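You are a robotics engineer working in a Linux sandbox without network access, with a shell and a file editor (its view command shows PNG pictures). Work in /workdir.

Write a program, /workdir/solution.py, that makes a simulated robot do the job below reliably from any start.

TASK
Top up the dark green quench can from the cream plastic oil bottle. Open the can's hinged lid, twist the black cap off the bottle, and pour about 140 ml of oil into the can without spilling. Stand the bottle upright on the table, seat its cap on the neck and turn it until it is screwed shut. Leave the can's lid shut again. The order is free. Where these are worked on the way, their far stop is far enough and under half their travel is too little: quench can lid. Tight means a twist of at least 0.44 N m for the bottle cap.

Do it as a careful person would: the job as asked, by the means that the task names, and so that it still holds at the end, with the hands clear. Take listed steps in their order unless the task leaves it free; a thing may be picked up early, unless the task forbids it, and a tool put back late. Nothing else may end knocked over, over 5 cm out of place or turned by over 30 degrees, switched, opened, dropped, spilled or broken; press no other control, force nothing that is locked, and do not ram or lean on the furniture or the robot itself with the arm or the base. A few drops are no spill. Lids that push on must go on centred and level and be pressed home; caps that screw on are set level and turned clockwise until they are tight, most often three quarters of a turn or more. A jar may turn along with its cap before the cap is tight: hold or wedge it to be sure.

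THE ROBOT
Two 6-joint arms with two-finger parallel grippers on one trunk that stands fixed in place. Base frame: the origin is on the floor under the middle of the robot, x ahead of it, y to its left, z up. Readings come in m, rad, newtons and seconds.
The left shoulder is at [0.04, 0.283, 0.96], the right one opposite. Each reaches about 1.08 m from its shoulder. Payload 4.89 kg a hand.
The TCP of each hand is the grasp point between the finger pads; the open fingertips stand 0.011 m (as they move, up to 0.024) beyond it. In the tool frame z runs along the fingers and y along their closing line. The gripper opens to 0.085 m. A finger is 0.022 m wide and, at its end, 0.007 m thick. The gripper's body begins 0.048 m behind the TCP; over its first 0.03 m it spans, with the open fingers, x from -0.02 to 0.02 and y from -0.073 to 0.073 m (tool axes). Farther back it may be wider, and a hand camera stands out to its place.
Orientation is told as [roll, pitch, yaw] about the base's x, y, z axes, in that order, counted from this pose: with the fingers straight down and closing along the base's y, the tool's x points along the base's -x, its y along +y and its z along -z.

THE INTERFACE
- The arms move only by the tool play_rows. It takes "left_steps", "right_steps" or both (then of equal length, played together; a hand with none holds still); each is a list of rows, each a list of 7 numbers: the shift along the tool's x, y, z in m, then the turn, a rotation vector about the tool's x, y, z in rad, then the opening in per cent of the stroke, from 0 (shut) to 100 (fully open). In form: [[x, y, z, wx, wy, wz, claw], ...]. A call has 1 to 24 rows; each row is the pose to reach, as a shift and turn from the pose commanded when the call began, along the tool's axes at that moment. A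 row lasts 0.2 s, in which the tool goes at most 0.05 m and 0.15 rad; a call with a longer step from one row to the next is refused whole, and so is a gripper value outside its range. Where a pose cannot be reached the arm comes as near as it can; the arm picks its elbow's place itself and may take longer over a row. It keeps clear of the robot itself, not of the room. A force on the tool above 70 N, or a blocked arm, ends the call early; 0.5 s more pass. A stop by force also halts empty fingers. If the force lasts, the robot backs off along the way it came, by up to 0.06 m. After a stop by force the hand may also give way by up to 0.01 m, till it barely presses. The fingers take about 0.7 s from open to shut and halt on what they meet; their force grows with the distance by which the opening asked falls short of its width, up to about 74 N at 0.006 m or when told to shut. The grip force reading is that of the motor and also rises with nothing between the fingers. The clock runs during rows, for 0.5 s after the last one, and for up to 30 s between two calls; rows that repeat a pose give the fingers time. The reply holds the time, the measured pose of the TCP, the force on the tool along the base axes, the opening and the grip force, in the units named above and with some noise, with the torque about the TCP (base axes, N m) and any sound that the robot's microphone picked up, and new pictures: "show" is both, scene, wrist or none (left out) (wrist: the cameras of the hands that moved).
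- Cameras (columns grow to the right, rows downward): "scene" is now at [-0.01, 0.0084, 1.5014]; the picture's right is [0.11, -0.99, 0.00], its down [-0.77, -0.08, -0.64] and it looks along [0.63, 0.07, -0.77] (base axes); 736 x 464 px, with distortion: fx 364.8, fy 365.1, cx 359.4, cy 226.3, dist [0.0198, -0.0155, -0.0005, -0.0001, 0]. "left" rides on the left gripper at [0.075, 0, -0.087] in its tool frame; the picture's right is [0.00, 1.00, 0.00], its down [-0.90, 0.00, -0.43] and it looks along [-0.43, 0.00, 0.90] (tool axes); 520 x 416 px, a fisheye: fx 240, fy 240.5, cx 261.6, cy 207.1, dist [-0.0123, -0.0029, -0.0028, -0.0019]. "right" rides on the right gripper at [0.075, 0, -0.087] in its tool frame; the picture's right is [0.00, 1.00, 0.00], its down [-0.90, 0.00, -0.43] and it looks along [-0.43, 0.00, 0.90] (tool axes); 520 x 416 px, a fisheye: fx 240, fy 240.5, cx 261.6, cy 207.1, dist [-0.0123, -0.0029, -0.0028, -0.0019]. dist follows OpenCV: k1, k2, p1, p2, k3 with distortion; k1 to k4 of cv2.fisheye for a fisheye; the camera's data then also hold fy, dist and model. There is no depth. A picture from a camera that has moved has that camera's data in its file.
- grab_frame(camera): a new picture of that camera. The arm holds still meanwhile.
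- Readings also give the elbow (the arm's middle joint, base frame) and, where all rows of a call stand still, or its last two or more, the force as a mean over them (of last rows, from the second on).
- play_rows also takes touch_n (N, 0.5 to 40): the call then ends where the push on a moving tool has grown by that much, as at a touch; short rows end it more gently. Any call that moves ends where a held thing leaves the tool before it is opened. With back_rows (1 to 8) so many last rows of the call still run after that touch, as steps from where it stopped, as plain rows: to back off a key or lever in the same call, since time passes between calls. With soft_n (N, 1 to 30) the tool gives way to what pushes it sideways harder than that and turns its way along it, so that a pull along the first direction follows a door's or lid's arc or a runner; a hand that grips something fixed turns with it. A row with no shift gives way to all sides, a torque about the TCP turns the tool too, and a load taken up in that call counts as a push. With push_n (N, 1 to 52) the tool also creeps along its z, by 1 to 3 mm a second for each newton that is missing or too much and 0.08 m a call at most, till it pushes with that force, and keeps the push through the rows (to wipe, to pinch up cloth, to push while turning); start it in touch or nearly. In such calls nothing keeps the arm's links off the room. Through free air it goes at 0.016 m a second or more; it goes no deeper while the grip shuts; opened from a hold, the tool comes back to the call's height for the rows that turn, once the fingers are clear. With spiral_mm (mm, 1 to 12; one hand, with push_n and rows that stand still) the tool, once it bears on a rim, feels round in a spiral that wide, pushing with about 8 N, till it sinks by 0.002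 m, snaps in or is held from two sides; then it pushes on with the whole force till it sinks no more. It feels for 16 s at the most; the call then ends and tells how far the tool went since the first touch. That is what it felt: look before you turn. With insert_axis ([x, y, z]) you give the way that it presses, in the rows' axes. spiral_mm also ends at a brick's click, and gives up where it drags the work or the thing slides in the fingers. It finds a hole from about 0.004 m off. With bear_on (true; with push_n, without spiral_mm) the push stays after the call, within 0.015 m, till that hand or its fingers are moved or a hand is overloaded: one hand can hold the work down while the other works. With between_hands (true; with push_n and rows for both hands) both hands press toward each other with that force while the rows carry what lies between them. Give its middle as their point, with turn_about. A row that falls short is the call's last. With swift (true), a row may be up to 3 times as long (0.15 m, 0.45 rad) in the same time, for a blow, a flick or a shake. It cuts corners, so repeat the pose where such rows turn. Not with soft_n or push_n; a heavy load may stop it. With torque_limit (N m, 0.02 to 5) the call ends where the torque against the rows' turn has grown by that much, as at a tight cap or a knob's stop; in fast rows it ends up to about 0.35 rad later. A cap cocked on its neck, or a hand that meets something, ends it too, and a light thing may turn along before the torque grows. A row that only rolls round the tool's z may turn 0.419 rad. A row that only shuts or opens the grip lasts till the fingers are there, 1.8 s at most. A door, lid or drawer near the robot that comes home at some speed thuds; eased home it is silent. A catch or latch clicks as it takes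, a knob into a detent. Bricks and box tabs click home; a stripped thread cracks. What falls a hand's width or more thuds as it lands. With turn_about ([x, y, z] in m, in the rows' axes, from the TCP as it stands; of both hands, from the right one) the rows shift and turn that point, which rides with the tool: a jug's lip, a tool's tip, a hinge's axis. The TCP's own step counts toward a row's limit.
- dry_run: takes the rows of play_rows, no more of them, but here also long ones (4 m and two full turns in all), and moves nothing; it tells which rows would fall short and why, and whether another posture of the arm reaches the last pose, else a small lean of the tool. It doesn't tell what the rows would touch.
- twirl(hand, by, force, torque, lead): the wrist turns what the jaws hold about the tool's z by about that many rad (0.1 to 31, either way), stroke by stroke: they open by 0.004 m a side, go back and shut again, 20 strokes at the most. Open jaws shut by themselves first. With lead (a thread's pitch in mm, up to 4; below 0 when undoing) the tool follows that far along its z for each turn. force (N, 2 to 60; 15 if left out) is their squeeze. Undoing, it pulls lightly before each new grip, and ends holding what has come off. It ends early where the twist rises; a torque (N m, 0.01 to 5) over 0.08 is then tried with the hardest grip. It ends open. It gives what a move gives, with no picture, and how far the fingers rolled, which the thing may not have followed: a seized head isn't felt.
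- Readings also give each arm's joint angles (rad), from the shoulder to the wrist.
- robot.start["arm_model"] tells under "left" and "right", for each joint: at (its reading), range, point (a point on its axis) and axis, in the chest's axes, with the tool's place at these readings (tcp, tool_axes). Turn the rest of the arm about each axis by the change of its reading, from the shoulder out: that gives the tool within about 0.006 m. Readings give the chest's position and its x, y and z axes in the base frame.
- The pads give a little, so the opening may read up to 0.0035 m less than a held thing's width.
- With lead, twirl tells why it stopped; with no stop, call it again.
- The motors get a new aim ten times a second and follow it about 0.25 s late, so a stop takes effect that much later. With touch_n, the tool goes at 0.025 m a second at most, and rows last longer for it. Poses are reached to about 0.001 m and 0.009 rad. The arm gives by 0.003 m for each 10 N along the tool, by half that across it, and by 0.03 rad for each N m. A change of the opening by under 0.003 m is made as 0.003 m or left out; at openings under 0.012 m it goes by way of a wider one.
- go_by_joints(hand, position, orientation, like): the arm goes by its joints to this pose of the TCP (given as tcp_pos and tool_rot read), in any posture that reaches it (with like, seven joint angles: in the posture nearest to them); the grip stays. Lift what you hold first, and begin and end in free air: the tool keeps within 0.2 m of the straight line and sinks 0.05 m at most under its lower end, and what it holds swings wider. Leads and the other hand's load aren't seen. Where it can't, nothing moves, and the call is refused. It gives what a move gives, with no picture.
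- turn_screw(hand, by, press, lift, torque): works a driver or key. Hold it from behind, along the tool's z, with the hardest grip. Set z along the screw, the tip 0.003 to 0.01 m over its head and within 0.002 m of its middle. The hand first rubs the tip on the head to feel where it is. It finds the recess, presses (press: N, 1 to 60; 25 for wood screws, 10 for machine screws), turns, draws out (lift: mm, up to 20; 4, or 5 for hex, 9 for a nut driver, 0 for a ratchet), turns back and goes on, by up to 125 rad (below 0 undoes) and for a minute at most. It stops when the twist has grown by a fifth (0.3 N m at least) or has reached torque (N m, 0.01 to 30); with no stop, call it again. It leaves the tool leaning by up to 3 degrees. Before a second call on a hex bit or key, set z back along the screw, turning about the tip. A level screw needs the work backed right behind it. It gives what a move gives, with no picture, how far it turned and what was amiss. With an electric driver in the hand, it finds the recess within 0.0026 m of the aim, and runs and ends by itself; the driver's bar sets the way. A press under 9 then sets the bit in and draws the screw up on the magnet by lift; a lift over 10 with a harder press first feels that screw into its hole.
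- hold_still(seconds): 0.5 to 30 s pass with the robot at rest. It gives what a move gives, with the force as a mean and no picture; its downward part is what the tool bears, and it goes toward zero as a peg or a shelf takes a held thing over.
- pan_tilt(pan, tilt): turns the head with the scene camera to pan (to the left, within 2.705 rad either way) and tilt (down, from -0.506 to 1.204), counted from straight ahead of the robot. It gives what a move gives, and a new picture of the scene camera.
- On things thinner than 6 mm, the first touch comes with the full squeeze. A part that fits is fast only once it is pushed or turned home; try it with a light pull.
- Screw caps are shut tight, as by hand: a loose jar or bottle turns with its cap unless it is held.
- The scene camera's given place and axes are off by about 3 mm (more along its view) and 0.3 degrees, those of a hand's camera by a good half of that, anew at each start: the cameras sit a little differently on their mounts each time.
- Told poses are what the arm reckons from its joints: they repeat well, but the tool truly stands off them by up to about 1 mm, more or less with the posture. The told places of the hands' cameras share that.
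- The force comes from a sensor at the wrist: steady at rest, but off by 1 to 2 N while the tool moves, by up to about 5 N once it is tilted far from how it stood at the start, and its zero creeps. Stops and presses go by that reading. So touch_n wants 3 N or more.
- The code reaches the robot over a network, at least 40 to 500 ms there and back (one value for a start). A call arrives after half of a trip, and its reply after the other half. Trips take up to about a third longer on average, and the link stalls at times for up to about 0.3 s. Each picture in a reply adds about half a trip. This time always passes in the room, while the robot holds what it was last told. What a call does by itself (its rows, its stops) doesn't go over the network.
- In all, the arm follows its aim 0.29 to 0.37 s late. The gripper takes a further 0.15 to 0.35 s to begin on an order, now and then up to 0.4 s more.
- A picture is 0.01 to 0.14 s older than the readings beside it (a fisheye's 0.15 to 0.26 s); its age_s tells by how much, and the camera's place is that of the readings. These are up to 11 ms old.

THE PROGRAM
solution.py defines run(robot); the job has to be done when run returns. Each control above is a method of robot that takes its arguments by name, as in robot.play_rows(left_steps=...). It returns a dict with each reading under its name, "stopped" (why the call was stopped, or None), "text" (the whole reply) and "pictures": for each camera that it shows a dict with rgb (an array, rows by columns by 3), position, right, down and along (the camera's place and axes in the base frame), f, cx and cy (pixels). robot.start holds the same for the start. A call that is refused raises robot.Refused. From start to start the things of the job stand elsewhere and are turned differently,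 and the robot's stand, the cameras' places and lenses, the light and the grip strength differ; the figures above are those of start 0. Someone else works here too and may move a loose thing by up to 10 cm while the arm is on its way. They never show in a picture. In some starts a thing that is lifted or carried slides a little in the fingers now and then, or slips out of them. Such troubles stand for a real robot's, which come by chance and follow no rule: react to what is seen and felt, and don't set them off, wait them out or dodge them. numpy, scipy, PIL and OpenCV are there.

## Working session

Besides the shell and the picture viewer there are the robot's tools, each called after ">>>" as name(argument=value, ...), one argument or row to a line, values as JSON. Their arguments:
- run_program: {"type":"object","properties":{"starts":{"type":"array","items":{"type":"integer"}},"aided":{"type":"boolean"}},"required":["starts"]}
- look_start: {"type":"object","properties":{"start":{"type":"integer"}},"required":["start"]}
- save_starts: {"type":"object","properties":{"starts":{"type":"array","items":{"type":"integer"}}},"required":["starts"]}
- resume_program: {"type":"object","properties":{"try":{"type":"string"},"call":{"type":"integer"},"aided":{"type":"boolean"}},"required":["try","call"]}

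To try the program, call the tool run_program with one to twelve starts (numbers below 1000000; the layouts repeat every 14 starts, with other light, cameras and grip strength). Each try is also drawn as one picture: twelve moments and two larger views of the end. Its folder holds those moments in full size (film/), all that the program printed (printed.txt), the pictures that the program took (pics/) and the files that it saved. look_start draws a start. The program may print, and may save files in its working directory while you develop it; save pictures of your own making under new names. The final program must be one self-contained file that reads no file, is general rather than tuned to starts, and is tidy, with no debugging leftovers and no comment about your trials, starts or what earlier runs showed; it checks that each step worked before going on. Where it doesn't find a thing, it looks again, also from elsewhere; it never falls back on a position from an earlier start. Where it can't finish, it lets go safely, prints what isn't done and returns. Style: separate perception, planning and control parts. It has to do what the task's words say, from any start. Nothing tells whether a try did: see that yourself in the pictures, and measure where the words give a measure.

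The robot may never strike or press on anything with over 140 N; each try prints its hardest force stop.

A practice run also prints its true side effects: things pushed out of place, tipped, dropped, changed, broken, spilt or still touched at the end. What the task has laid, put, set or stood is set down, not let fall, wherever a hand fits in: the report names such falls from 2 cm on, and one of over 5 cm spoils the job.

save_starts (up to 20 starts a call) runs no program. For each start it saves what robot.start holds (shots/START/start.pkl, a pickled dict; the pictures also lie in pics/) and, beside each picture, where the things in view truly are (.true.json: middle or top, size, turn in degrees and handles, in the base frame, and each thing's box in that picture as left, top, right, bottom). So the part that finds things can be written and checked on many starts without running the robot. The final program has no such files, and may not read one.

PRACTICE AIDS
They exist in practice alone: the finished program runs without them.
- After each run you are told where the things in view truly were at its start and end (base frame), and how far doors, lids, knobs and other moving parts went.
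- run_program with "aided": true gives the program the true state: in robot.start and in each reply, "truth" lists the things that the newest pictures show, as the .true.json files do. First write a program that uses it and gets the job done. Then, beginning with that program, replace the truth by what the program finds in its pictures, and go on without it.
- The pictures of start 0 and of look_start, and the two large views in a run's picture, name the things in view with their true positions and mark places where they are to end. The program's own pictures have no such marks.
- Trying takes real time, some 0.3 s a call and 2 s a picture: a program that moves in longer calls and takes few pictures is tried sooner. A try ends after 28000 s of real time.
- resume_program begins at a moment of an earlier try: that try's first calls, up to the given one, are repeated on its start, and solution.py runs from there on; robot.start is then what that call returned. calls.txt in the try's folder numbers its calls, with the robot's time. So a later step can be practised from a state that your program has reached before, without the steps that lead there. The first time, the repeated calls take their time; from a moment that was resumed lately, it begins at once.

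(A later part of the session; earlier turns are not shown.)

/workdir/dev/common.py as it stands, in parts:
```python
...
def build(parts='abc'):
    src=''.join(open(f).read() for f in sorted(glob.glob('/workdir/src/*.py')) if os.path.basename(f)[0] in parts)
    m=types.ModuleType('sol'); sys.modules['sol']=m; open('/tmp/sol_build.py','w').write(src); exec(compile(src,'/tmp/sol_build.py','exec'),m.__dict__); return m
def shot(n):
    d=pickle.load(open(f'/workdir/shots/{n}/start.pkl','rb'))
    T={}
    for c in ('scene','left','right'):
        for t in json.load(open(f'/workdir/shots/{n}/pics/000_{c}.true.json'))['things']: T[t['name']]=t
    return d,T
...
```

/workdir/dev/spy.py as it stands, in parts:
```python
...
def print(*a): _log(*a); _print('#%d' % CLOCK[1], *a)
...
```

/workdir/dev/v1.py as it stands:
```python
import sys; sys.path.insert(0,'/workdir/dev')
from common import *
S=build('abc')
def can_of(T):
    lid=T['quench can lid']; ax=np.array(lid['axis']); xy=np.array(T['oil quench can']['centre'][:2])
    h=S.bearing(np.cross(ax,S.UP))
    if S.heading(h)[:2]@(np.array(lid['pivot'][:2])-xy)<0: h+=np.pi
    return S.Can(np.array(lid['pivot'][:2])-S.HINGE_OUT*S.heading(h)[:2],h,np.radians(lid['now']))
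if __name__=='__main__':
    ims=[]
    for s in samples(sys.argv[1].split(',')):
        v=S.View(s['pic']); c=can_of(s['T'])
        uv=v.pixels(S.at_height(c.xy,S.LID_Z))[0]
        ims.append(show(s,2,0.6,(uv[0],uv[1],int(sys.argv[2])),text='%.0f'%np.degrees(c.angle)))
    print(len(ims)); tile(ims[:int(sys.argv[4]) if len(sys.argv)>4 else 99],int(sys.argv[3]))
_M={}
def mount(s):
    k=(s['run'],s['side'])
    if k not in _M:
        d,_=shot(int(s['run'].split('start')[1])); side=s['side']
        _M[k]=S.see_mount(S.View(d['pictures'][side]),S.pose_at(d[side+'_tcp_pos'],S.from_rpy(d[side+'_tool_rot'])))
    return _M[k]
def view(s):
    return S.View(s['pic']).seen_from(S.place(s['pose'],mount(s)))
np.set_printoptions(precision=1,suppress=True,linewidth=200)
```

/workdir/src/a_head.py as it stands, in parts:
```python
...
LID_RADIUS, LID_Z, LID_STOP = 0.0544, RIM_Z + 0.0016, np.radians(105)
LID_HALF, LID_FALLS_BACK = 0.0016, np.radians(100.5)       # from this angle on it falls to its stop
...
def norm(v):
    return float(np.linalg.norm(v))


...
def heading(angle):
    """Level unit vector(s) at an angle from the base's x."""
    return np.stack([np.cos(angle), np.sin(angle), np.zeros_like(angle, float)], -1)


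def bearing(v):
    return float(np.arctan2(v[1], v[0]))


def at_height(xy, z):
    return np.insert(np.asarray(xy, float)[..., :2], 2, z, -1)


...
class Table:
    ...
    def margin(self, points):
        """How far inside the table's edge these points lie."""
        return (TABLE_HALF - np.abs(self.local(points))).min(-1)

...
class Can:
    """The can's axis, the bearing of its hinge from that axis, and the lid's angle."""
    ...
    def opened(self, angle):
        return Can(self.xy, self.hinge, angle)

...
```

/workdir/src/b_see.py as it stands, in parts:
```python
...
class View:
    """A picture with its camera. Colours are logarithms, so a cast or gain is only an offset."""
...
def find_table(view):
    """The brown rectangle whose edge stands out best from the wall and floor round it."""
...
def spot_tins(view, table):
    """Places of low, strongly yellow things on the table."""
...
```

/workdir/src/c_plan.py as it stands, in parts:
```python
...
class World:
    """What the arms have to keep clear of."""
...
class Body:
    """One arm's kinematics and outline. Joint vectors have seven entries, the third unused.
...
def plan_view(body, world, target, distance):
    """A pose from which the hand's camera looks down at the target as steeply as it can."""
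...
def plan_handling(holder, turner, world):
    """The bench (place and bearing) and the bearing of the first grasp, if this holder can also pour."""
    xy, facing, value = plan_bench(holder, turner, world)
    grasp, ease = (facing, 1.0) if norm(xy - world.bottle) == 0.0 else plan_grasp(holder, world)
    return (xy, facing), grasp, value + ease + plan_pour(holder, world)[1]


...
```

```bash
cd /workdir; sed -n 301,601p src/e_job.py; cat dev/spy.py
```

```text
class LooseCapWork:
    """Takes a fallen cap up from the table, after turning it over if it does not lie top up."""

    def __init__(self, station):
        self.station, self.world = station, station.world
        self.ruled_out = []

    def look(self, arm, near):
        self.ruled_out.append((near, 0.03))
        pose, _ = plan_view(arm.body, self.world, at_height(near, TABLE_Z), 0.19)
        self.station.go(arm, pose, False, opening=FULL_OPENING)
        cap = see_loose_cap(arm.look(), near)
        if cap is None:
            raise Trouble("the cap is not where it seemed to be")
        self.ruled_out.clear()
        return cap

    @staticmethod
    def grip(arm, pose):
        arm.move(pose, 0.01, touch_n=8)
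        arm.set_opening(0.0)
        arm.move(shifted(pose, 0.04 * UP), 0.01)
        if not arm.holding:
            raise Trouble("the fingers missed the cap")

    @staticmethod
    def lay(arm):
        """Lower the cap on to the table by touch, and open the fingers a little, so that it cannot roll."""
        arm.feel_down(shifted(arm.aim, (TABLE_Z - arm.aim[2, 3]) * UP), 4)
        arm.set_opening(2 * CAP_RADIUS + 0.008)

    @staticmethod
    def leave(arm):
        arm.move(shifted(arm.aim, 0.06 * UP), 0.005)

    def pick_up(self, arm):
        station, world = self.station, self.world
        xy = station.spot(partial(spot_cap, ruled_out=self.ruled_out + [(world.can.xy, 0.085)]), "cap")
        for _ in range(5):
            cap = self.look(arm, xy)
            xy, yaw = plan_tipping(arm.body, world, cap.xy)
            pose, lean = plan_pinch(arm.body, world, cap, yaw)
            station.go(arm, shifted(pose, 0.06 * UP), False, opening=CAP_OPENING)
            self.grip(arm, pose)
            if cap.top_up and not lean:
                return
            station.go(arm, pinch(xy, 0.06, yaw, lean if cap.top_up else TIP_TO), False)
            self.lay(arm)
            if lean and not cap.top_up and cap.axis is None:
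                self.grip(arm, pinch(xy, WHEEL_GRIP, yaw, TIP_FROM))
                arm.move(pinch(xy, 0.05, yaw, TIP_TO))
                self.lay(arm)
            self.leave(arm)
        raise Trouble("the cap does not come to lie top up")

    def lay_down(self, arm):
        """A cap that did not go back on is left on the table."""
        if arm.holding:
            self.station.go(arm, plan_hover(arm.body, self.world, self.station.other(arm).spheres(), [0.08]), False)
            self.lay(arm)
            self.leave(arm)


class CapWork:
    def __init__(self, station, bottle):
        self.station, self.world, self.bottle = station, station.world, bottle
        self.loose = LooseCapWork(station)
        self.tight = True
        self.seat = None            # the turner's pose as the cap came off, counted from the bottle's place

    @property
    def turner(self):
        return self.bottle.turner

    def locate(self):
        """The place of the cap, or of the open mouth, from two views from above."""
        xy, seen = self.world.bottle, []
        for pose in cap_views(xy, middle_yaw(self.turner.body, xy)):
            self.station.go(self.turner, pose, False)
            seen.append(see_bottle_top(self.turner.look(), xy, self.bottle.capped))
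        seen = [found for found in seen if found is not None and norm(found - xy) < 0.012]
        if not seen:
            raise Trouble("the bottle's top is not to be made out")
        return np.mean(seen, 0)

    def gap(self):
        holder = self.bottle.holder
        return see_cap_gap(holder.look(), holder.pose @ self.bottle.grip)

    def take_hold(self, raised):
        """Grip the cap on the bottle from above; returns its place."""
        turner = self.turner
        xy = self.locate()
        top = hanging(at_height(xy, CAP_GRIP_Z + raised), middle_yaw(turner.body, xy))
        turner.move(shifted(top, 0.045 * UP), opening=CAP_OPENING)
        turner.move(top, 0.005, touch_n=8)
        turner.trim(top)
        turner.set_opening(0.0)
        if abs(turner.width - 2 * CAP_RADIUS) > 0.003:
            raise Trouble("the fingers missed the cap")
        return xy

    def let_go(self):
        self.turner.withdraw(CAP_OPENING, max(CAP_GRIP_Z + 0.055 - self.turner.aim[2, 3], 0.0))

    def unscrew(self):
        if not self.bottle.capped:
            return
        self.bottle.to_bench()
        turner = self.turner
        try:
            xy = self.take_hold(0.0)
            self.tight = False
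            stopped = turner.twirl(by=-8.0, force=40, torque=2.0, lead=-3.0)
            if "come off" not in stopped:
                raise Trouble(f"the cap did not come off ({stopped})")
            self.seat = shifted(turner.aim, -at_height(xy, 0.0))
            turner.move(shifted(turner.aim, 0.045 * UP), 0.008)
        except Trouble:
            self.let_go()
            raise
        finally:
            self.bottle.capped = not turner.holding and self.gap() < GAP_BARE
        if not turner.holding:
            self.let_go()
            raise Trouble("the cap slipped out of the fingers")

    def put_on(self):
        """Lower the held cap on to the neck until it sits."""
        turner = self.turner
        xy = self.locate()
        if self.seat is None:
            self.seat = hanging((CAP_GRIP_Z + 0.003) * UP, middle_yaw(turner.body, xy))
        seat = shifted(self.seat, at_height(xy, 0.0))
        turner.move(shifted(seat, 0.045 * UP))
        turner.trim(shifted(seat, 0.025 * UP))
        turner.feel_down(shifted(turner.aim, -0.06 * UP), 5)
        if self.gap() > GAP_SEATED:
            turner.play([turner.aim] * 2, push_n=8, spiral_mm=5)
            if self.gap() > GAP_SEATED:
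                turner.move(shifted(seat, 0.045 * UP), 0.008)
                raise Trouble("the cap did not go on to the neck")
        self.bottle.capped = True
        self.let_go()

    def fetch(self):
        """Get back a cap that has slipped out of the fingers, unless it fell on to the neck."""
        bottle = self.bottle
        bottle.capped = bottle.holder.holding and self.gap() < GAP_BARE
        if bottle.capped:
            self.let_go()
            return
        print("The cap has slipped out of the fingers; looking for it.")
        bottle.let_go()
        self.loose.pick_up(self.turner)
        self.seat = None

    def screw_on(self):
        if self.tight:
            return
        if not (self.bottle.capped or self.turner.holding):
            self.fetch()
        self.bottle.to_bench()
        if not self.bottle.capped:
            self.put_on()
        try:
            self.take_hold(0.002)
            stopped = self.turner.twirl(by=8.0, force=30, torque=0.8, lead=3.0)
        finally:
            self.let_go()
        if "torque asked" not in stopped:
            raise Trouble(f"the cap did not get tight ({stopped})")
        if self.gap() > GAP_SHUT:
            self.unscrew()
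            raise Trouble("the cap had jammed short of home")
        self.tight = True


class PourWork:
    def __init__(self, station, lid, bottle):
        self.station, self.world, self.lid, self.bottle = station, station.world, lid, bottle
        self.first_depths, self.poured = [], 0.0
        self.way, self.tilt, self.farthest = None, 0.0, 0.0
        self.can_in_doubt, self.least_support = False, 0.4

    def pose(self, tilt):
        return self.way.pose(self.world.can.xy, tilt, place(self.bottle.grip, BOTTLE_HEIGHT * UP))

    def approach(self):
        """Bring the upright bottle beside the can, with the other hand out of the way."""
        station, world, bottle = self.station, self.world, self.bottle
        if self.can_in_doubt:
            bottle.to_bench()
            self.lid.look()
            self.can_in_doubt, self.least_support = False, 0.0
        bottle.take()
        holder, turner = bottle.holder, bottle.turner
        self.way, _ = plan_pour(holder.body, world)
        if not bottle.carried:
            busy = pour_sweep(holder.body, shifted(holder.aim, CARRY_LIFT * UP), self.way, world.can.xy)
            station.go(turner, plan_wait(turner.body, world, busy), False)
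        bottle.lift()
        station.go(holder, self.way.lookout(world.can.xy), True, loaded=True, step=0.025)
        view = holder.look()
        self.can_in_doubt = not can_is_there(view, world.table, world.can, self.least_support)
        if self.can_in_doubt:
            raise Trouble("the can is no longer where it was")
        self.check_grip(view)
        holder.move(self.pose(0.0))

    def check_grip(self, view):
        self.bottle.inspect(view)
        if self.bottle.has_slid:
            raise Trouble("the bottle has slid in the fingers")

    def tilt_to(self, tilt):
        tilts = np.linspace(self.tilt, tilt, int(abs(tilt - self.tilt) / np.radians(4)) + 2)[1:]
        self.tilt = max(self.tilt, tilt)
        self.bottle.holder.follow([self.pose(t) for t in tilts])
        self.tilt = tilt

    def gauge(self):
        """With no oil running, measure the level in the can."""
        depths, highest = [], max(DRY_TILT, self.farthest - np.radians(12))
        for tilt in sorted(highest - np.radians([0, 4, 8]), key=lambda tilt: abs(tilt - self.tilt)):
            self.tilt_to(tilt)
            self.station.link.wait(1.0)
            view = self.bottle.holder.look()
            self.check_grip(view)
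            depths.append(see_oil_depth(view, self.world.can))
        depths = [depth for depth in depths if depth is not None]
        if len(depths) < 2:
            self.can_in_doubt = True
            raise Trouble("the oil's level is not to be made out")
        self.first_depths = self.first_depths or depths
        self.poured = self.ml_at(np.median(depths))

    def ml_at(self, depth):
        return (np.median(self.first_depths) - depth) * ML_PER_M

    def dose(self):
        """Tilt on step by step while watching the level, and tilt back in time."""
        self.tilt_to(max(self.tilt, self.farthest - np.radians(2)))
        log, step, missed = [], 0.0, False
        while step is not None:
            if self.tilt + step > MOST_TILT:
                raise Trouble("the bottle gives no more oil")
            self.farthest = self.tilt = self.tilt + step
            view = self.bottle.holder.glance(self.pose(self.tilt))
            depth = see_oil_depth(view, self.world.can)
            if depth is None and not missed:
                step, missed = 0.0, True
                continue
            if depth is None or depth < LEAST_FREEBOARD:
                raise Trouble("the oil's level is out of sight or too near the rim")
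            if self.ml_at(depth) < 5.0:
                self.first_depths.append(depth)
            log.append((self.station.link.readings["time_s"], self.ml_at(depth)))
            step, missed = plan_tilt_step(log, self.poured), False
            if step is not None:
                self.check_grip(view)

    def pour(self):
        self.approach()
        try:
            self.gauge()
            for _ in range(3):
                if self.poured < TARGET_ML - SHORT_ML:
                    self.dose()
                    self.gauge()
        finally:
            self.tilt_to(0.0)
            self.bottle.holder.move(self.way.lookout(self.world.can.xy))
        if self.poured < TARGET_ML - SHORT_ML:
            raise Trouble(f"only {self.poured:.0f} ml are in the can")


def attempt(name, step, tries):
    for _ in range(tries):
        try:
            step()
            return True
        except Trouble as trouble:
            print(f"Trouble while trying to {name}: {trouble}.")
    return False


def run(robot):
    station = Station(robot)
    lid, bottle = LidWork(station), BottleWork(station)
    cap, oil = CapWork(station, bottle), PourWork(station, lid, bottle)
    filling = [("find the can and the bottle", station.survey, 2), ("open the lid", lid.open, 4),
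               ("take the cap off", cap.unscrew, 6), ("pour the oil", oil.pour, 8)]
    tidying = [("screw the cap shut", cap.screw_on, 8), ("leave the bottle standing", bottle.let_go, 3),
               ("let go of the cap", lambda: cap.loose.lay_down(cap.turner), 2), ("shut the lid", lid.shut, 4),
               ("draw the hands clear", station.rest, 2)]
    undone = [name for name, _, _ in dropwhile(lambda step: attempt(*step), filling)]
    undone += [step[0] for step in tidying if not attempt(*step)]
    print(f"Poured about {oil.poured:.0f} ml.", "Not done: " + "; ".join(undone) + "." if undone else "The job is done.")


# ---- development only ----
import pickle, functools, traceback, time as _time
np.set_printoptions(precision=1, suppress=True, linewidth=200)
SAVED, TRUTH, CLOCK, LAST = [], {}, [0.0, 0], {}
def _note(r):
    t = r.get('truth') or []
    for x in (t['things'] if isinstance(t, dict) else t): TRUTH[x['name']] = x
    if 'time_s' in r: CLOCK[0] = r['time_s']
_print, _file = print, open('log.txt', 'w')
def _log(*a): _print('   #%d %.0fs' % (CLOCK[1], CLOCK[0]), *a, file=_file, flush=True)
def print(*a): _log(*a); _print('#%d' % CLOCK[1], *a)
_call = Link.call
def _spy(self, name, **kw):
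    r = _call(self, name, **kw); CLOCK[1] += 1; _note(r)
    lines = [l for l in r['text'].split('\n') if not l.startswith(('left_', 'right_', 'chest', 'head', 'left joints', 'right joints', 'time_s'))]
    if lines and name != 'grab_frame' and (r.get('stopped') or name == 'twirl' or 'hear' in r['text'] or 'spiral_mm' in kw): _log('[%s]' % name, lines)
    if name == 'play_rows':
        for s in ('left', 'right'):
            if norm(r[s + '_ft_force']) > 10: _log('FORCE', s, np.array(r[s + '_ft_force']))
    if name == 'grab_frame' and kw['camera'] == 'scene': SAVED.append(dict(label='scene', pic=r['pictures']['scene'], T=dict(TRUTH), side='scene', call=CLOCK[1]))
    return r
Link.call = _spy
_view_of = Arm.view_of
def _view(self, picture):
    v = _view_of(self, picture)
    label = '/'.join(f.name for f in traceback.extract_stack()[-5:-1] if f.name not in ('look', 'glance', 'wrapped', 'attempt', '<lambda>'))
    SAVED.append(dict(label=label, pic=picture, T=dict(TRUTH), pose=self.pose, side=self.side, width=self.width, mount=self.mount, call=CLOCK[1], time=CLOCK[0])); LAST['arm'] = self
    return v
Arm.view_of = _view
def _true(name): return np.array(TRUTH[name]['centre']) if name in TRUTH else np.full(3, np.nan)
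def _true_can():
    if 'quench can lid' not in TRUTH or 'oil quench can' not in TRUTH: return Can([np.nan] * 2)
    lid = TRUTH['quench can lid']; h = bearing(np.cross(lid['axis'], UP))
    if heading(h)[:2] @ (np.array(lid['pivot'][:2]) - _true('oil quench can')[:2]) < 0: h += np.pi
    return Can(np.array(lid['pivot'][:2]) - HINGE_OUT * heading(h)[:2], h, np.radians(lid['now']))
def _watch(name, tell):
    f = globals()[name]
    def wrapped(*a, **kw):
        r = f(*a, **kw)
        caller = [x.name for x in traceback.extract_stack()]
        if r is None or not ('dose' in caller and name in ('see_held_bottle', 'see_oil_depth')): _log(name, 'NONE' if r is None else tell(r, *a), *(['%.0f' % a[0][-1][1]] if name == 'plan_tilt_step' and r is None else []))
        return r
    globals()[name] = wrapped
_B = 'quenching oil bottle'
_watch('see_can', lambda r, *a: (str(1000 * (r.xy - _true_can().xy)), 'hinge %.1f angle %.1f true %.1f' % tuple(np.degrees([wrap(r.hinge - _true_can().hinge), r.angle, _true_can().angle]))))
_watch('spot_bottle', lambda r, *a: '%s at %s' % (1000 * (r - _true(_B)[:2]), 1000 * r))
_watch('spot_can', lambda r, *a: '%s at %s' % (1000 * (r - _true_can().xy), 1000 * r))
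_watch('see_standing_bottle', lambda r, *a: 1000 * (r - _true(_B)[:2]))
_watch('see_bottle_top', lambda r, *a: '%s cap in hand %s tilt %s' % (1000 * (r - _true(_B)[:2]), 1000 * place(np.linalg.inv(LAST['arm'].pose), _true('bottle cap')), TRUTH.get('bottle cap', {}).get('tilt')))
_watch('see_held_bottle', lambda r, v, hand, c: 'grip %s pitch %.1f err %s' % (1000 * place(r, GRIP_HEIGHT * UP), np.degrees(r[2, 2]), 1000 * (place(hand @ r, .099 * UP) - _true(_B))))
_watch('see_cap_gap', lambda r, *a: '%.1f cap %s' % (1000 * r, 1000 * (_true('bottle cap') - _true(_B))))
_watch('see_oil_depth', lambda r, *a: '%.2f' % (1000 * r))
_watch('plan_tilt_step', lambda r, log, s: 'ml %.0f step %.2f' % (log[-1][1], np.degrees(r)))
LOG = []
def _cap(): c = TRUTH.get('bottle cap', {}); return 'true tilt %s size %s yaw %s z %s' % (c.get('tilt'), c.get('size'), c.get('yaw'), c.get('foot_top_z'))
_watch('spot_cap', lambda r, *a: '%s at %s %s' % (1000 * (r - _true('bottle cap')[:2]), 1000 * r, LOG[-1:]))
_watch('see_loose_cap', lambda r, *a: '%s top_up %s axis %s %s | %s' % (1000 * (r.xy - _true('bottle cap')[:2]), r.top_up, r.axis and np.degrees(r.axis).round(), '', _cap()))
_attempt = attempt
def attempt(name, *a): _log('==', name); return _attempt(name, *a)
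_run = run
def run(robot):
    _note(robot.start)
    try: _run(robot)
    finally: pickle.dump(SAVED, open('spy.pkl', 'wb'))
```

```bash
cd /workdir; ls runs | tail -30; grep -n -E "plan_tilt_step|see_oil_depth|Poured" runs/025_start36/log.txt; for d in runs/025_*; do echo $d $(grep Poured $d/log.txt); done; cat dev/resume_head.py dev/x_drop.py
```

```text
022_start25
023_start0
023_start1
023_start2
023_start3
023_start4
023_start5
023_start6
023_start7
024_start10
024_start12
024_start13
024_start2
024_start4
024_start5
024_start7
024_start8
024_start9
025_start25
025_start3
025_start35
025_start36
025_start37
025_start38
025_start39
025_start40
025_start41
025_start42
025_start43
025_start44
20:   #71 158s see_oil_depth 30.90
22:   #75 162s see_oil_depth 31.17
24:   #79 166s see_oil_depth 31.23
25:   #81 169s plan_tilt_step ml -1 step 2.20
26:   #82 171s plan_tilt_step ml -2 step 2.20
27:   #83 173s plan_tilt_step ml -4 step 2.20
28:   #84 175s plan_tilt_step ml -4 step 2.20
29:   #85 177s plan_tilt_step ml -5 step 2.20
30:   #86 179s plan_tilt_step ml -4 step 2.20
31:   #87 181s plan_tilt_step ml -7 step 2.20
32:   #88 182s plan_tilt_step ml -9 step 2.20
33:   #89 184s plan_tilt_step ml -11 step 2.20
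34:   #90 186s plan_tilt_step ml -9 step 2.20
35:   #91 188s plan_tilt_step ml -11 step 2.20
36:   #92 190s plan_tilt_step ml -10 step 2.20
37:   #93 192s plan_tilt_step ml 9 step 1.40
38:   #94 194s plan_tilt_step ml 36 step 1.40
39:   #95 195s plan_tilt_step ml 57 step 0.73
40:   #96 197s plan_tilt_step ml 81 step 0.16
41:   #97 199s plan_tilt_step ml 99 step 0.00
42:   #98 200s plan_tilt_step ml 111 step 0.00
43:   #99 202s plan_tilt_step ml 115 step 0.31
44:   #100 204s plan_tilt_step ml 123 step 0.28
45:   #101 206s plan_tilt_step ml 128 step 0.16
46:   #102 207s plan_tilt_step ml 133 step 0.10
47:   #103 209s plan_tilt_step ml 139 step 0.00
48:   #104 211s plan_tilt_step ml 142 step 0.00
49:   #105 212s plan_tilt_step ml 145 step 0.00
50:   #106 214s plan_tilt_step ml 145 step 0.20
51:   #107 216s plan_tilt_step ml 148 step 0.20
52:   #108 217s plan_tilt_step ml 148 step 0.20
53:   #109 219s plan_tilt_step NONE 150
55:   #113 224s see_oil_depth 12.57
57:   #117 228s see_oil_depth 12.24
59:   #121 232s see_oil_depth 12.24
81:   #204 421s Poured about 152 ml. The job is done.
runs/025_start25 #206 412s Poured about 135 ml. The job is done.
runs/025_start3 #205 467s Poured about 136 ml. The job is done.
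runs/025_start35 #214 521s Poured about 140 ml. The job is done.
runs/025_start36 #204 421s Poured about 152 ml. The job is done.
runs/025_start37 #285 611s Poured about 141 ml. The job is done.
runs/025_start38 #251 484s Poured about 134 ml. The job is done.
runs/025_start39 #205 484s Poured about 139 ml. The job is done.
runs/025_start40 #205 465s Poured about 136 ml. The job is done.
runs/025_start41 #199 434s Poured about 144 ml. The job is done.
runs/025_start42 #202 479s Poured about 137 ml. The job is done.
runs/025_start43 #197 437s Poured about 132 ml. The job is done.
runs/025_start44 #229 503s Poured about 133 ml. The job is done.


def _resumed(robot):
    robot.start.setdefault('arm_model', {'left': {'point': [[0.06, 0.42, 0.0]], 'range': [[-2.96706, 2.96706], [-1.65806, 1.95477], [0.0, 0.0], [0.03491, 2.86234], [-1.15192, 4.76475], [-2.96706, 2.96706], [-3.05433, 3.05433]]}, 'right': {'point': [[0.06, -0.42, 0.0]], 'range': [[-2.96706, 2.96706], [-1.65806, 1.95477], [0.0, 0.0], [0.03491, 2.86234], [-1.15192, 4.76475], [-2.96706, 2.96706], [-3.05433, 3.05433]]}})
    robot.start['pictures'] = {}
    robot.hold_still(seconds=0.5)
    for side in ('left', 'right'): robot.start['pictures'][side] = robot.grab_frame(camera=side)['pictures'][side]


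def _run(robot):
    st = Station(robot); st.survey()
    lid, bottle = LidWork(st), BottleWork(st); cap = CapWork(st, bottle)
    rng = np.random.default_rng(int(1e4 * robot.start['left_tcp_pos'][0]))
    attempt('unscrew', cap.unscrew, 3)
    t, w = bottle.turner, st.world
    def drop():
        way, _ = plan_pour(bottle.holder.body, w)
        busy = pour_sweep(bottle.holder.body, shifted(bottle.holder.aim, CARRY_LIFT * UP), way, w.can.xy)
        st.go(t, plan_wait(t.body, w, busy), False)
        _log('wait pose', 1000 * t.aim[:3, 3])
        t.move(t.aim @ pose_at([0, 0, 0], spin(1, -rng.uniform(.3, .6))))
        t.set_opening(CAP_OPENING); st.link.wait(2)
    attempt('drop', drop, 2)
    attempt('screw', cap.screw_on, 4)
    attempt('let go', bottle.let_go, 2)
    attempt('rest', st.rest, 2)
    print('tight', cap.tight)
```

```bash
cd /workdir; for d in runs/025_* runs/019_* runs/018_*; do echo "$d: $(grep -E 'plan_tilt_step|see_oil_depth' $d/log.txt | awk '{ if ($3=="see_oil_depth") printf "[%s] ", $4; else if ($4=="NONE") printf "END%s ", $5; else printf "%s ", $5}') $(grep -o 'Poured about [0-9]*' $d/log.txt)"; done
```

```text
runs/025_start25: [31.91] [32.16] [31.94] -1 -1 -1 1 -0 -1 -0 -1 0 13 22 41 58 76 103 113 120 126 134 139 143 146 148 END149 [14.43] [14.24] [14.47]  Poured about 135
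runs/025_start3: [31.73] [31.95] [31.96] 0 1 -4 -2 -2 -4 -1 -3 -2 -2 -2 15 22 38 60 87 98 111 119 129 134 138 142 143 146 147 END149 [14.37] [14.35] [14.29]  Poured about 136
runs/025_start35: [32.34] [32.79] [33.06] -1 -0 -1 -1 -0 -1 -5 -5 -6 -4 -7 2 22 47 77 97 106 118 125 130 134 138 142 END147 [14.85] [14.84] [14.53]  Poured about 140
runs/025_start36: [30.90] [31.17] [31.23] -1 -2 -4 -4 -5 -4 -7 -9 -11 -9 -11 -10 9 36 57 81 99 111 115 123 128 133 139 142 145 145 148 148 END150 [12.57] [12.24] [12.24]  Poured about 152
runs/025_start37: [30.26] [30.51] [31.06] -2 -1 -6 -6 -4 -4 -4 -1 -1 8 19 33 57 80 93 105 120 127 129 132 140 143 144 147 147 END151 [13.22] [13.35] [12.77]  Poured about 141
runs/025_start38: [32.19] [32.61] [32.42] -0 -1 -2 -1 -4 -4 0 -4 -1 -1 11 12 31 51 79 94 103 109 117 125 132 140 END144 [15.30] [15.84] [15.77] 128 127 128 129 129 129 128 145 END148 [15.21] [15.36] [15.13]  Poured about 134
runs/025_start39: [31.94] [31.58] [31.73] -1 -0 -5 -1 -4 -3 -1 -3 -0 -1 5 32 42 72 92 108 116 131 134 139 142 143 145 146 END151 [14.34] [13.94] [13.87]  Poured about 139
runs/025_start40: [32.18] [32.44] [31.87] -0 -1 -1 -2 1 -2 -0 -1 -3 5 11 28 45 70 94 110 119 125 135 138 END147 [14.83] [14.67] [14.23]  Poured about 136
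runs/025_start41: [31.16] [31.46] [35.17] -6 7 0 -8 -4 -6 -1 0 2 -1 2 23 47 81 107 114 125 130 132 138 135 142 145 END148 [14.63] [15.52] [14.22]  Poured about 144
runs/025_start42: [31.87] [31.99] [32.07] 0 -0 -1 1 -0 -3 -2 -2 -2 -3 -2 13 32 57 84 100 112 118 127 133 136 140 146 END149 [14.22] [14.18] [14.19]  Poured about 137
runs/025_start43: [32.49] [32.22] [32.19] -0 0 -1 -4 -1 0 0 -1 -4 -2 14 16 41 60 83 98 113 121 125 129 138 END144 [15.18] [15.09] [15.14]  Poured about 132
runs/025_start44: [32.74] [32.60] [32.85] -1 -1 -3 -2 -0 -1 0 -3 -2 -1 -4 9 22 38 60 82 100 111 117 128 133 136 140 END146 [15.76] [15.72] [15.71]  Poured about 133
runs/019_start25: [31.72] [31.71] [31.94] -1 -0 -0 -1 -2 -1 -3 -1 1 11 23 39 64 82 98 107 114 121 125 132 138 144 END150 [14.20] [14.10] [13.87]  Poured about 137
runs/019_start28: [30.95] [31.86] [32.07] 1 -6 1 5 -1 -3 -2 -2 -4 [32.00] [31.33] [32.41] 0 -1 -0 7 24 59 87 100 111 117 128 129 138 END147 [14.39] [14.14] [14.45]  Poured about 135
runs/019_start29: [31.77] [31.60] [32.00] -1 -1 -1 -0 -1 -0 0 0 -0 13 26 45 67 86 99 109 117 125 133 137 140 142 145 146 148 END149 [14.44] [14.57] [14.38]  Poured about 135
runs/019_start30: [32.46] [32.45] [32.61] -0 -1 -0 -2 -2 -2 -2 -3 -1 -2 -2 14 23 46 68 88 102 115 121 125 130 134 139 END146 [15.20] [15.20] [15.23]  Poured about 135
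runs/019_start31: [32.11] [32.10] [32.02] -1 -1 2 -3 -3 -0 -1 -0 -4 -1 19 32 50 77 94 106 116 122 129 135 137 141 143 144 147 147 148 END152 [13.59] [14.06] [13.71]  Poured about 142
runs/019_start32: [32.38] [32.47] [32.68] -5 -0 -0 -2 -2 -3 -3 0 -0 -2 10 20 42 70 87 105 117 123 131 135 137 142 142 145 147 148 END152 [14.44] [14.43] [14.39]  Poured about 141
runs/019_start33: [31.60] [31.78] [31.81] -4 0 -0 -3 -1 -2 -3 -1 -2 -1 12 20 40 63 77 92 107 118 125 130 133 136 138 141 143 145 147 147 END151 [13.92] [14.17] [14.11]  Poured about 137
runs/019_start34: [31.78] [31.88] [32.05] -1 -1 0 -0 -1 -1 -1 -0 -3 -1 -1 11 15 30 52 78 95 107 117 126 134 138 141 143 146 END149 [14.47] [14.21] [14.42]  Poured about 135
runs/018_start21:  
runs/018_start23:  
runs/018_start24:  
runs/018_start25:  
runs/018_start26:  
runs/018_start27:  grep: runs/018_start21/log.txt: No such file or directory
grep: runs/018_start21/log.txt: No such file or directory
grep: runs/018_start23/log.txt: No such file or directory
grep: runs/018_start23/log.txt: No such file or directory
grep: runs/018_start24/log.txt: No such file or directory
grep: runs/018_start24/log.txt: No such file or directory
grep: runs/018_start25/log.txt: No such file or directory
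grep: runs/018_start25/log.txt: No such file or directory
grep: runs/018_start26/log.txt: No such file or directory
grep: runs/018_start26/log.txt: No such file or directory
grep: runs/018_start27/log.txt: No such file or directory
grep: runs/018_start27/log.txt: No such file or directory
```

```bash
cd /workdir; cat dev/t_plan.py dev/common.py dev/cases.py | head -150; ls dev; ls runs/025_start36; cat runs/025_start36/printed.txt
```

```text
from common import *
S=build(); globals().update({k:v for k,v in S.__dict__.items() if k[0]!='_'})
np.set_printoptions(precision=3,suppress=True)
D=np.degrees
def world_of(n):
    d,T=shot(n); v=View(d['pictures']['scene']); table,_=find_table([v]); lid=T['quench can lid']
    xy=np.array(T['oil quench can']['centre'][:2]); can=Can(xy,bearing(np.array(lid['pivot'][:2])-lid['handles'][0][:2]))
    return d,World(table,spot_tins(v,table),can,np.array(T['quenching oil bottle']['centre'][:2]))
def tr(f,*a):
    try: return f(*a)
    except Trouble as e: return None
if __name__=='__main__':
  for n in range(14):
    d,w=world_of(n); B={s:Body(s,d) for s in ('left','right')}; t0=time.time()
    for s,b in B.items():
        q=np.array(d[s+'_joint angles']); assert norm(b.forward(q)[0][:3,3]-d[s+'_tcp_pos'])<0.002; assert norm(b.inverse(b.forward(q)[0],False)-q)<1e-6
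        y=middle_yaw(b,np.array([.6,0.])); assert abs(b.inverse(hanging([.6,0,1.],y),False)[6])<1e-3, b.inverse(hanging([.6,0,1.],y),False)
    print(n,'can',w.can.xy,round(D(w.can.hinge)),'bottle',w.bottle,'table',w.table.centre,'tins',np.array(w.tins))
    wo=replace(w,can=w.can.opened(LID_STOP))
    for s,o in (('left','right'),('right','left')):
        b=B[s]; v=tr(plan_view,b,w,at_height(w.can.xy,LID_Z),0.2); l=tr(plan_opening,b,w); g=tr(plan_grasp,b,wo); be=tr(plan_bench,b,B[o],wo); p=tr(plan_pour,b,wo)
        print('   ',s,'view',v and round(v[1],2),'lid',l and (D([l[0].twist,l[0].lean_shut,l[0].lean_open,l[0].widest]).round(),round(l[1],2)),'grasp',g and (round(D(g[0])),round(g[1],2)),
          'bench',be and (be[0],round(D(be[1])),round(be[2],2)),'pour',p and (round(D(p[0].facing)),int(p[0].sense),float(p[0].raised),round(p[1],2)))
    print('    t',round(time.time()-t0,1))
import sys, json, pickle, time, types, glob, os
import numpy as np
def build(parts='abc'):
    src=''.join(open(f).read() for f in sorted(glob.glob('/workdir/src/*.py')) if os.path.basename(f)[0] in parts)
    m=types.ModuleType('sol'); sys.modules['sol']=m; open('/tmp/sol_build.py','w').write(src); exec(compile(src,'/tmp/sol_build.py','exec'),m.__dict__); return m
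def shot(n):
    d=pickle.load(open(f'/workdir/shots/{n}/start.pkl','rb'))
    T={}
    for c in ('scene','left','right'):
        for t in json.load(open(f'/workdir/shots/{n}/pics/000_{c}.true.json'))['things']: T[t['name']]=t
    return d,T
import cv2
def samples(labels, runs='*'):
    out=[]
    for f in sorted(glob.glob(f'/workdir/runs/{runs}/saved.pkl')):
        for i,s in enumerate(pickle.load(open(f,'rb'))):
            if s['label'] in labels: s['run']=f.split('/')[-2]; s['i']=i; out.append(s)
    return out
def tile(ims,cols,out='/tmp/m.png'):
    h=max(i.shape[0] for i in ims); w=max(i.shape[1] for i in ims)
    W=np.zeros((h*((len(ims)+cols-1)//cols),w*cols,3),np.uint8)
    for k,i in enumerate(ims): W[k//cols*h:k//cols*h+i.shape[0],k%cols*w:k%cols*w+i.shape[1]]=i
    cv2.imwrite(out,W[:,:,::-1])
def show(s,scale=1,g=0.7,box=None,pts=(),text=''):
    im=(255*(np.asarray(s['pic']['rgb'])/255.)**g).astype(np.uint8); o=np.zeros(2)
    if box is not None:
        x,y,r=map(int,box); im=cv2.copyMakeBorder(im,400,400,400,400,0)[y+400-r:y+400+r,x+400-r:x+400+r]; o=np.array([x-r,y-r])
    im=np.ascontiguousarray(cv2.resize(im,None,fx=scale,fy=scale,interpolation=cv2.INTER_CUBIC if scale>1 else cv2.INTER_AREA))
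    for P,col in pts:
        for p in np.reshape(P,(-1,2)):
            if np.isfinite(p).all() and np.abs(p).max()<3000: cv2.circle(im,tuple(np.round(((p-o+.5)*scale-.5)*16).astype(int)),12,col,-1,cv2.LINE_AA,4)
    cv2.putText(im,f"{s['run'][:3]}_{s['run'][9:]} {s['i']} {s['label']} {text}",(3,12),0,0.42,(255,255,0),1); return im

def spied(run):
    out=pickle.load(open(glob.glob(f'/workdir/runs/{run}/spy.pkl')[0],'rb'))
    for i,s in enumerate(out): s['run']=glob.glob(f'/workdir/runs/{run}')[0].split('/')[-1]; s['i']=s['call']
    return out
def sview(S,s):
    v=S.View(s['pic']); return v if s.get('mount') is None else v.seen_from(S.place(s['pose'],s['mount']))
import sys; sys.path.insert(0,'/workdir/dev')
from common import *
from v1 import S, can_of, view
_T={}
def table_of(run):
    n=int(run.split('start')[1])%14
    if n not in _T: _T[n]=S.find_table(S.View(shot(n)[0]['pictures']['scene']))
    return _T[n]
def cases(old, new, runs='*'):
    out=[(s,view(s)) for s in samples(old)] if runs=='*' else []
    for run in sorted(glob.glob('/workdir/runs/%s/spy.pkl'%runs)):
        out+=[(s,sview(S,s)) for s in spied(run.split('/')[-2]) if s['side']!='scene' and new(s)]
    return out
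def is_top(s):
    return 'quench can lid' in s['T'] and s['pose'][2,2]<-.5 and s['label'].split('/')[-1] in ('open','shut','swing','approach') and (s['width']>.08 or s['width']<.04) and s['call']>2
def is_lookout(s): return s['label'].endswith('pour/approach') and abs(s['pose'][2,2])<.1
def is_standoff(s): return s['label'].endswith('open/swing') and .04<s['width']<.06 and s['T']['quench can lid']['now']<5
cal_bot.py
cal_can.py
cal_fing.py
cal_rim.py
cal_top.py
cam.py
cases.py
common.py
e1.py
e2.py
e3.py
e4.py
e5.py
lib0.py
mont.py
resume_head.py
spy.py
sub.py
t_bot.py
t_can.py
t_flip.py
t_flow.py
t_held.py
t_kin.py
t_lid.py
t_lid2.py
t_lid3.py
t_oil.py
t_plan.py
t_reach.py
t_reach2.py
t_scene.py
t_spotcap.py
t_tip.py
t_top.py
t_w.py
v1.py
x1.py
x2.py
x3.py
x_capfetch.py
x_capview.py
x_drop.py
calls.txt
film
film.png
log.txt
pics
printed.txt
solution.py
spy.pkl
#204 Poured about 152 ml. The job is done.
```

```bash
cd /workdir/dev; cat > t_moved.py <<'EOF'
from common import *
S=build(); globals().update({k:v for k,v in S.__dict__.items() if k[0]!='_'})
np.set_printoptions(precision=3,suppress=True)
D=np.degrees
def world_of(n):
    d,T=shot(n); v=View(d['pictures']['scene']); table=find_table(v); lid=T['quench can lid']
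    xy=np.array(T['oil quench can']['centre'][:2]); can=Can(xy,bearing(np.array(lid['pivot'][:2])-lid['handles'][0][:2]))
    return d,World(table,spot_tins(v,table),can,np.array(T['quenching oil bottle']['centre'][:2]))
def tr(f,*a):
    try: return f(*a)
    except Trouble as e: return None
def best(B,f):
    r=[x for x in (tr(f,s) for s in B) if x is not None]
    return max(x[-1] for x in r) if r else None
def chain(B,w):
    o={'left':'right','right':'left'}
    out={}
    out['view']=best(B,lambda s:plan_view(B[s],w,at_height(w.can.xy,LID_Z),0.2))
    ps=[x for x in (tr(plan_opening,B[s],w) for s in B) if x]
    out['open']=max(p[-1] for p in ps) if ps else None
    a=max(ps,key=lambda p:p[-1])[0].widest if ps else LID_STOP
    wo=replace(w,can=w.can.opened(LID_STOP if a>LID_FALLS_BACK else a))
    out['handle']=best(B,lambda s:plan_handling(B[s],B[o[s]],wo))
    return out
if __name__=='__main__':
  rng=np.random.default_rng(int(sys.argv[1])); bad=0; tot=0
  for n in range(14):
    d,w=world_of(n); B={s:Body(s,d) for s in ('left','right')}
    for what in ('bottle','can','bottle','can'):
        for _ in range(100):
            by=rng.uniform(.05,.1)*heading(rng.uniform(0,7))[:2]
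            b,c=w.bottle+by*(what=='bottle'),w.can.xy+by*(what=='can')
            m=b if what=='bottle' else c
            if norm(b-c)>.11 and w.table.margin(m)>.06 and all(norm(m-t)>.1 for t in w.tins): break
        r=chain(B,replace(w,bottle=b,can=Can(c,w.can.hinge))); tot+=1
        if any(v is None for v in r.values()):
            bad+=1; print(n,what,'by',by,'can',c,round(D(w.can.hinge)),'bottle',b,'gap %.3f'%norm(b-c),{k:v and round(v,2) for k,v in r.items()},flush=True)
  print(bad,tot)
EOF
(timeout 560 python t_moved.py 1 > /tmp/m1.txt 2>&1 &) ; timeout 560 python t_moved.py 2 > /tmp/m2.txt 2>&1; sleep 5; cat /tmp/m1.txt /tmp/m2.txt
```

```text
0 56
4 can by [0.004 0.076] can [ 0.74  -0.219] 101 bottle [ 0.708 -0.113] gap 0.111 {'view': 0.92, 'open': 0.86, 'handle': None}
1 56
```

```bash
cd /workdir; grep -H -E "Trouble|slid|slipped" runs/01[5-9]_*/printed.txt runs/025_*/printed.txt | cut -c1-200 | head -50
```

```text
runs/015_start10/printed.txt:The bottle has slid in the fingers; gripping it anew.
runs/015_start10/printed.txt:Trouble while trying to pour the oil: only 137 ml are in the can.
runs/015_start10/printed.txt:Trouble while trying to pour the oil: the bottle has slid in the fingers.
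runs/015_start10/printed.txt:The bottle has slid in the fingers; gripping it anew.
runs/015_start10/printed.txt:The bottle has slid in the fingers; gripping it anew.
runs/015_start11/printed.txt:Trouble while trying to pour the oil: only 138 ml are in the can.
runs/016_start13/printed.txt:Trouble while trying to pour the oil: the can is no longer where it was.
runs/016_start13/printed.txt:Trouble while trying to pour the oil: the can is no longer where it was.
runs/016_start13/printed.txt:Trouble while trying to pour the oil: the can is no longer where it was.
runs/016_start13/printed.txt:Trouble while trying to pour the oil: the can is no longer where it was.
runs/016_start13/printed.txt:Trouble while trying to pour the oil: the can is no longer where it was.
runs/016_start13/printed.txt:Trouble while trying to pour the oil: the can is no longer where it was.
runs/016_start13/printed.txt:Trouble while trying to pour the oil: the can is no longer where it was.
runs/016_start13/printed.txt:Trouble while trying to pour the oil: the can is no longer where it was.
runs/016_start18/printed.txt:Trouble while trying to pour the oil: the can is no longer where it was.
runs/016_start18/printed.txt:Trouble while trying to pour the oil: the can is no longer where it was.
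runs/016_start18/printed.txt:Trouble while trying to shut the lid: the can is not to be made out from above.
runs/016_start18/printed.txt:Trouble while trying to shut the lid: the can is not to be made out from above.
runs/016_start18/printed.txt:Trouble while trying to shut the lid: the can is not to be made out from above.
runs/017_start18/printed.txt:The bottle has slid in the fingers; gripping it anew.
runs/017_start21/printed.txt:Trouble while trying to open the lid: play_rows was refused: row 1 steps farther than a row can; nothing moved.
runs/017_start21/printed.txt:Trouble while trying to open the lid: play_rows was refused: row 1 steps farther than a row can; nothing moved.
runs/017_start21/printed.txt:Trouble while trying to open the lid: play_rows was refused: row 1 steps farther than a row can; nothing moved.
runs/017_start21/printed.txt:Trouble while trying to open the lid: play_rows was refused: row 1 steps farther than a row can; nothing moved.
runs/017_start21/printed.txt:Trouble while trying to shut the lid: play_rows was refused: row 1 steps farther than a row can; nothing moved.
runs/017_start21/printed.txt:Trouble while trying to shut the lid: play_rows was refused: row 1 steps farther than a row can; nothing moved.
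runs/017_start21/printed.txt:Trouble while trying to shut the lid: play_rows was refused: row 1 steps farther than a row can; nothing moved.
runs/017_start21/printed.txt:Trouble while trying to shut the lid: play_rows was refused: row 1 steps farther than a row can; nothing moved.
runs/018_start24/printed.txt:Trouble while trying to screw the cap shut: the bottle's top is not to be made out.
runs/018_start24/printed.txt:Trouble while trying to screw the cap shut: the bottle's top is not to be made out.
runs/018_start25/printed.txt:Trouble while trying to pour the oil: the right arm did not get there (stopped in row 6 (right hand): the held thing left the tool; the commanded pose is now the measured 
runs/018_start25/printed.txt:Trouble while trying to pour the oil: the bottle is not to be made out in the hand.
runs/018_start25/printed.txt:Trouble while trying to pour the oil: the bottle is not to be made out in the hand.
runs/018_start25/printed.txt:Trouble while trying to pour the oil: the bottle is not to be made out in the hand.
runs/018_start25/printed.txt:Trouble while trying to pour the oil: the bottle is not to be made out in the hand.
runs/018_start25/printed.txt:Trouble while trying to pour the oil: the bottle is not to be made out in the hand.
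runs/018_start25/printed.txt:Trouble while trying to pour the oil: the bottle is not to be made out in the hand.
runs/018_start25/printed.txt:Trouble while trying to pour the oil: the bottle is not to be made out in the hand.
runs/018_start25/printed.txt:Trouble while trying to screw the cap shut: the bottle did not meet the table.
runs/018_start25/printed.txt:Trouble while trying to screw the cap shut: the bottle did not meet the table.
runs/018_start25/printed.txt:Trouble while trying to screw the cap shut: the bottle did not meet the table.
runs/018_start25/printed.txt:Trouble while trying to screw the cap shut: the bottle did not meet the table.
runs/018_start25/printed.txt:Trouble while trying to screw the cap shut: the bottle did not meet the table.
runs/018_start25/printed.txt:Trouble while trying to screw the cap shut: the bottle did not meet the table.
runs/018_start25/printed.txt:Trouble while trying to leave the bottle standing: the bottle did not meet the table.
runs/018_start25/printed.txt:Trouble while trying to leave the bottle standing: the bottle did not meet the table.
runs/018_start25/printed.txt:Trouble while trying to leave the bottle standing: the bottle did not meet the table.
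runs/018_start25/printed.txt:Trouble while trying to shut the lid: no clear way to swing the lid.
runs/018_start25/printed.txt:Trouble while trying to shut the lid: no clear way to swing the lid.
runs/018_start25/printed.txt:Trouble while trying to shut the lid: no clear way to swing the lid.
```

```bash
cd /workdir; ls runs/018_start25; grep -n -B12 -A6 "left the tool" runs/018_start25/printed.txt | cut -c1-260 | head -60; grep -n -B8 -A4 -i "left the tool" runs/018_start25/calls.txt | cut -c1-220 | head -40; head -5 runs/018_start25/calls.txt
```

```text
calls.txt
film
film.png
pics
printed.txt
solution.py
spy.pkl
5-   #7 12s see_can ('[0.2 0.8]', 'hinge -0.1 angle 0.0 true -0.0')
6-   #23 50s see_can ('[2.  1.4]', 'hinge -0.3 angle 94.0 true 94.4')
7-   #23 50s == take the cap off
8-   #27 58s spot_bottle [-1.5 -2. ] at [722.5 146. ]
9-   #32 68s see_standing_bottle [-0.2  1.7]
10-   #35 71s see_standing_bottle [-0.4  0.6]
11-   #38 74s see_held_bottle grip [ 0.2 -0.1 -0.1] pitch -0.0 err [-0.7  0.5  0.5]
12-   #43 80s see_held_bottle grip [ 0.2 -0.5  0.4] pitch -0.2 err [-0.4  0.9  0.5]
13-   #46 85s see_bottle_top [0.8 0.3] cap in hand [73.9  0.4 70.6] tilt 0
14-   #49 90s see_bottle_top [0.6 0.3] cap in hand [74.2 -0.3 70.8] tilt 0
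15-   #58 128s [twirl] ['fingers rolled: -5.76', 'strokes: 3', 'stopped: it has come off its thread and is still held']
16-   #60 131s == pour the oil
17:   #63 140s [play_rows] ['stopped in row 6 (right hand): the held thing left the tool; the commanded pose is now the measured one']
18-   #63 140s FORCE right [ 2.6 -3.4 13.7]
19:Trouble while trying to pour the oil: the right arm did not get there (stopped in row 6 (right hand): the held thing left the tool; the commanded pose is now the measured one).
20-   #65 142s see_held_bottle NONE
21-   #67 143s see_held_bottle NONE
22-Trouble while trying to pour the oil: the bottle is not to be made out in the hand.
23-   #69 145s see_held_bottle NONE
24-   #71 146s see_held_bottle NONE
25-Trouble while trying to pour the oil: the bottle is not to be made out in the hand.
1 2.7 s play_rows
2 5.0 s play_rows
3 6.1 s hold_still
4 6.2 s grab_frame
5 11.0 s play_rows
```

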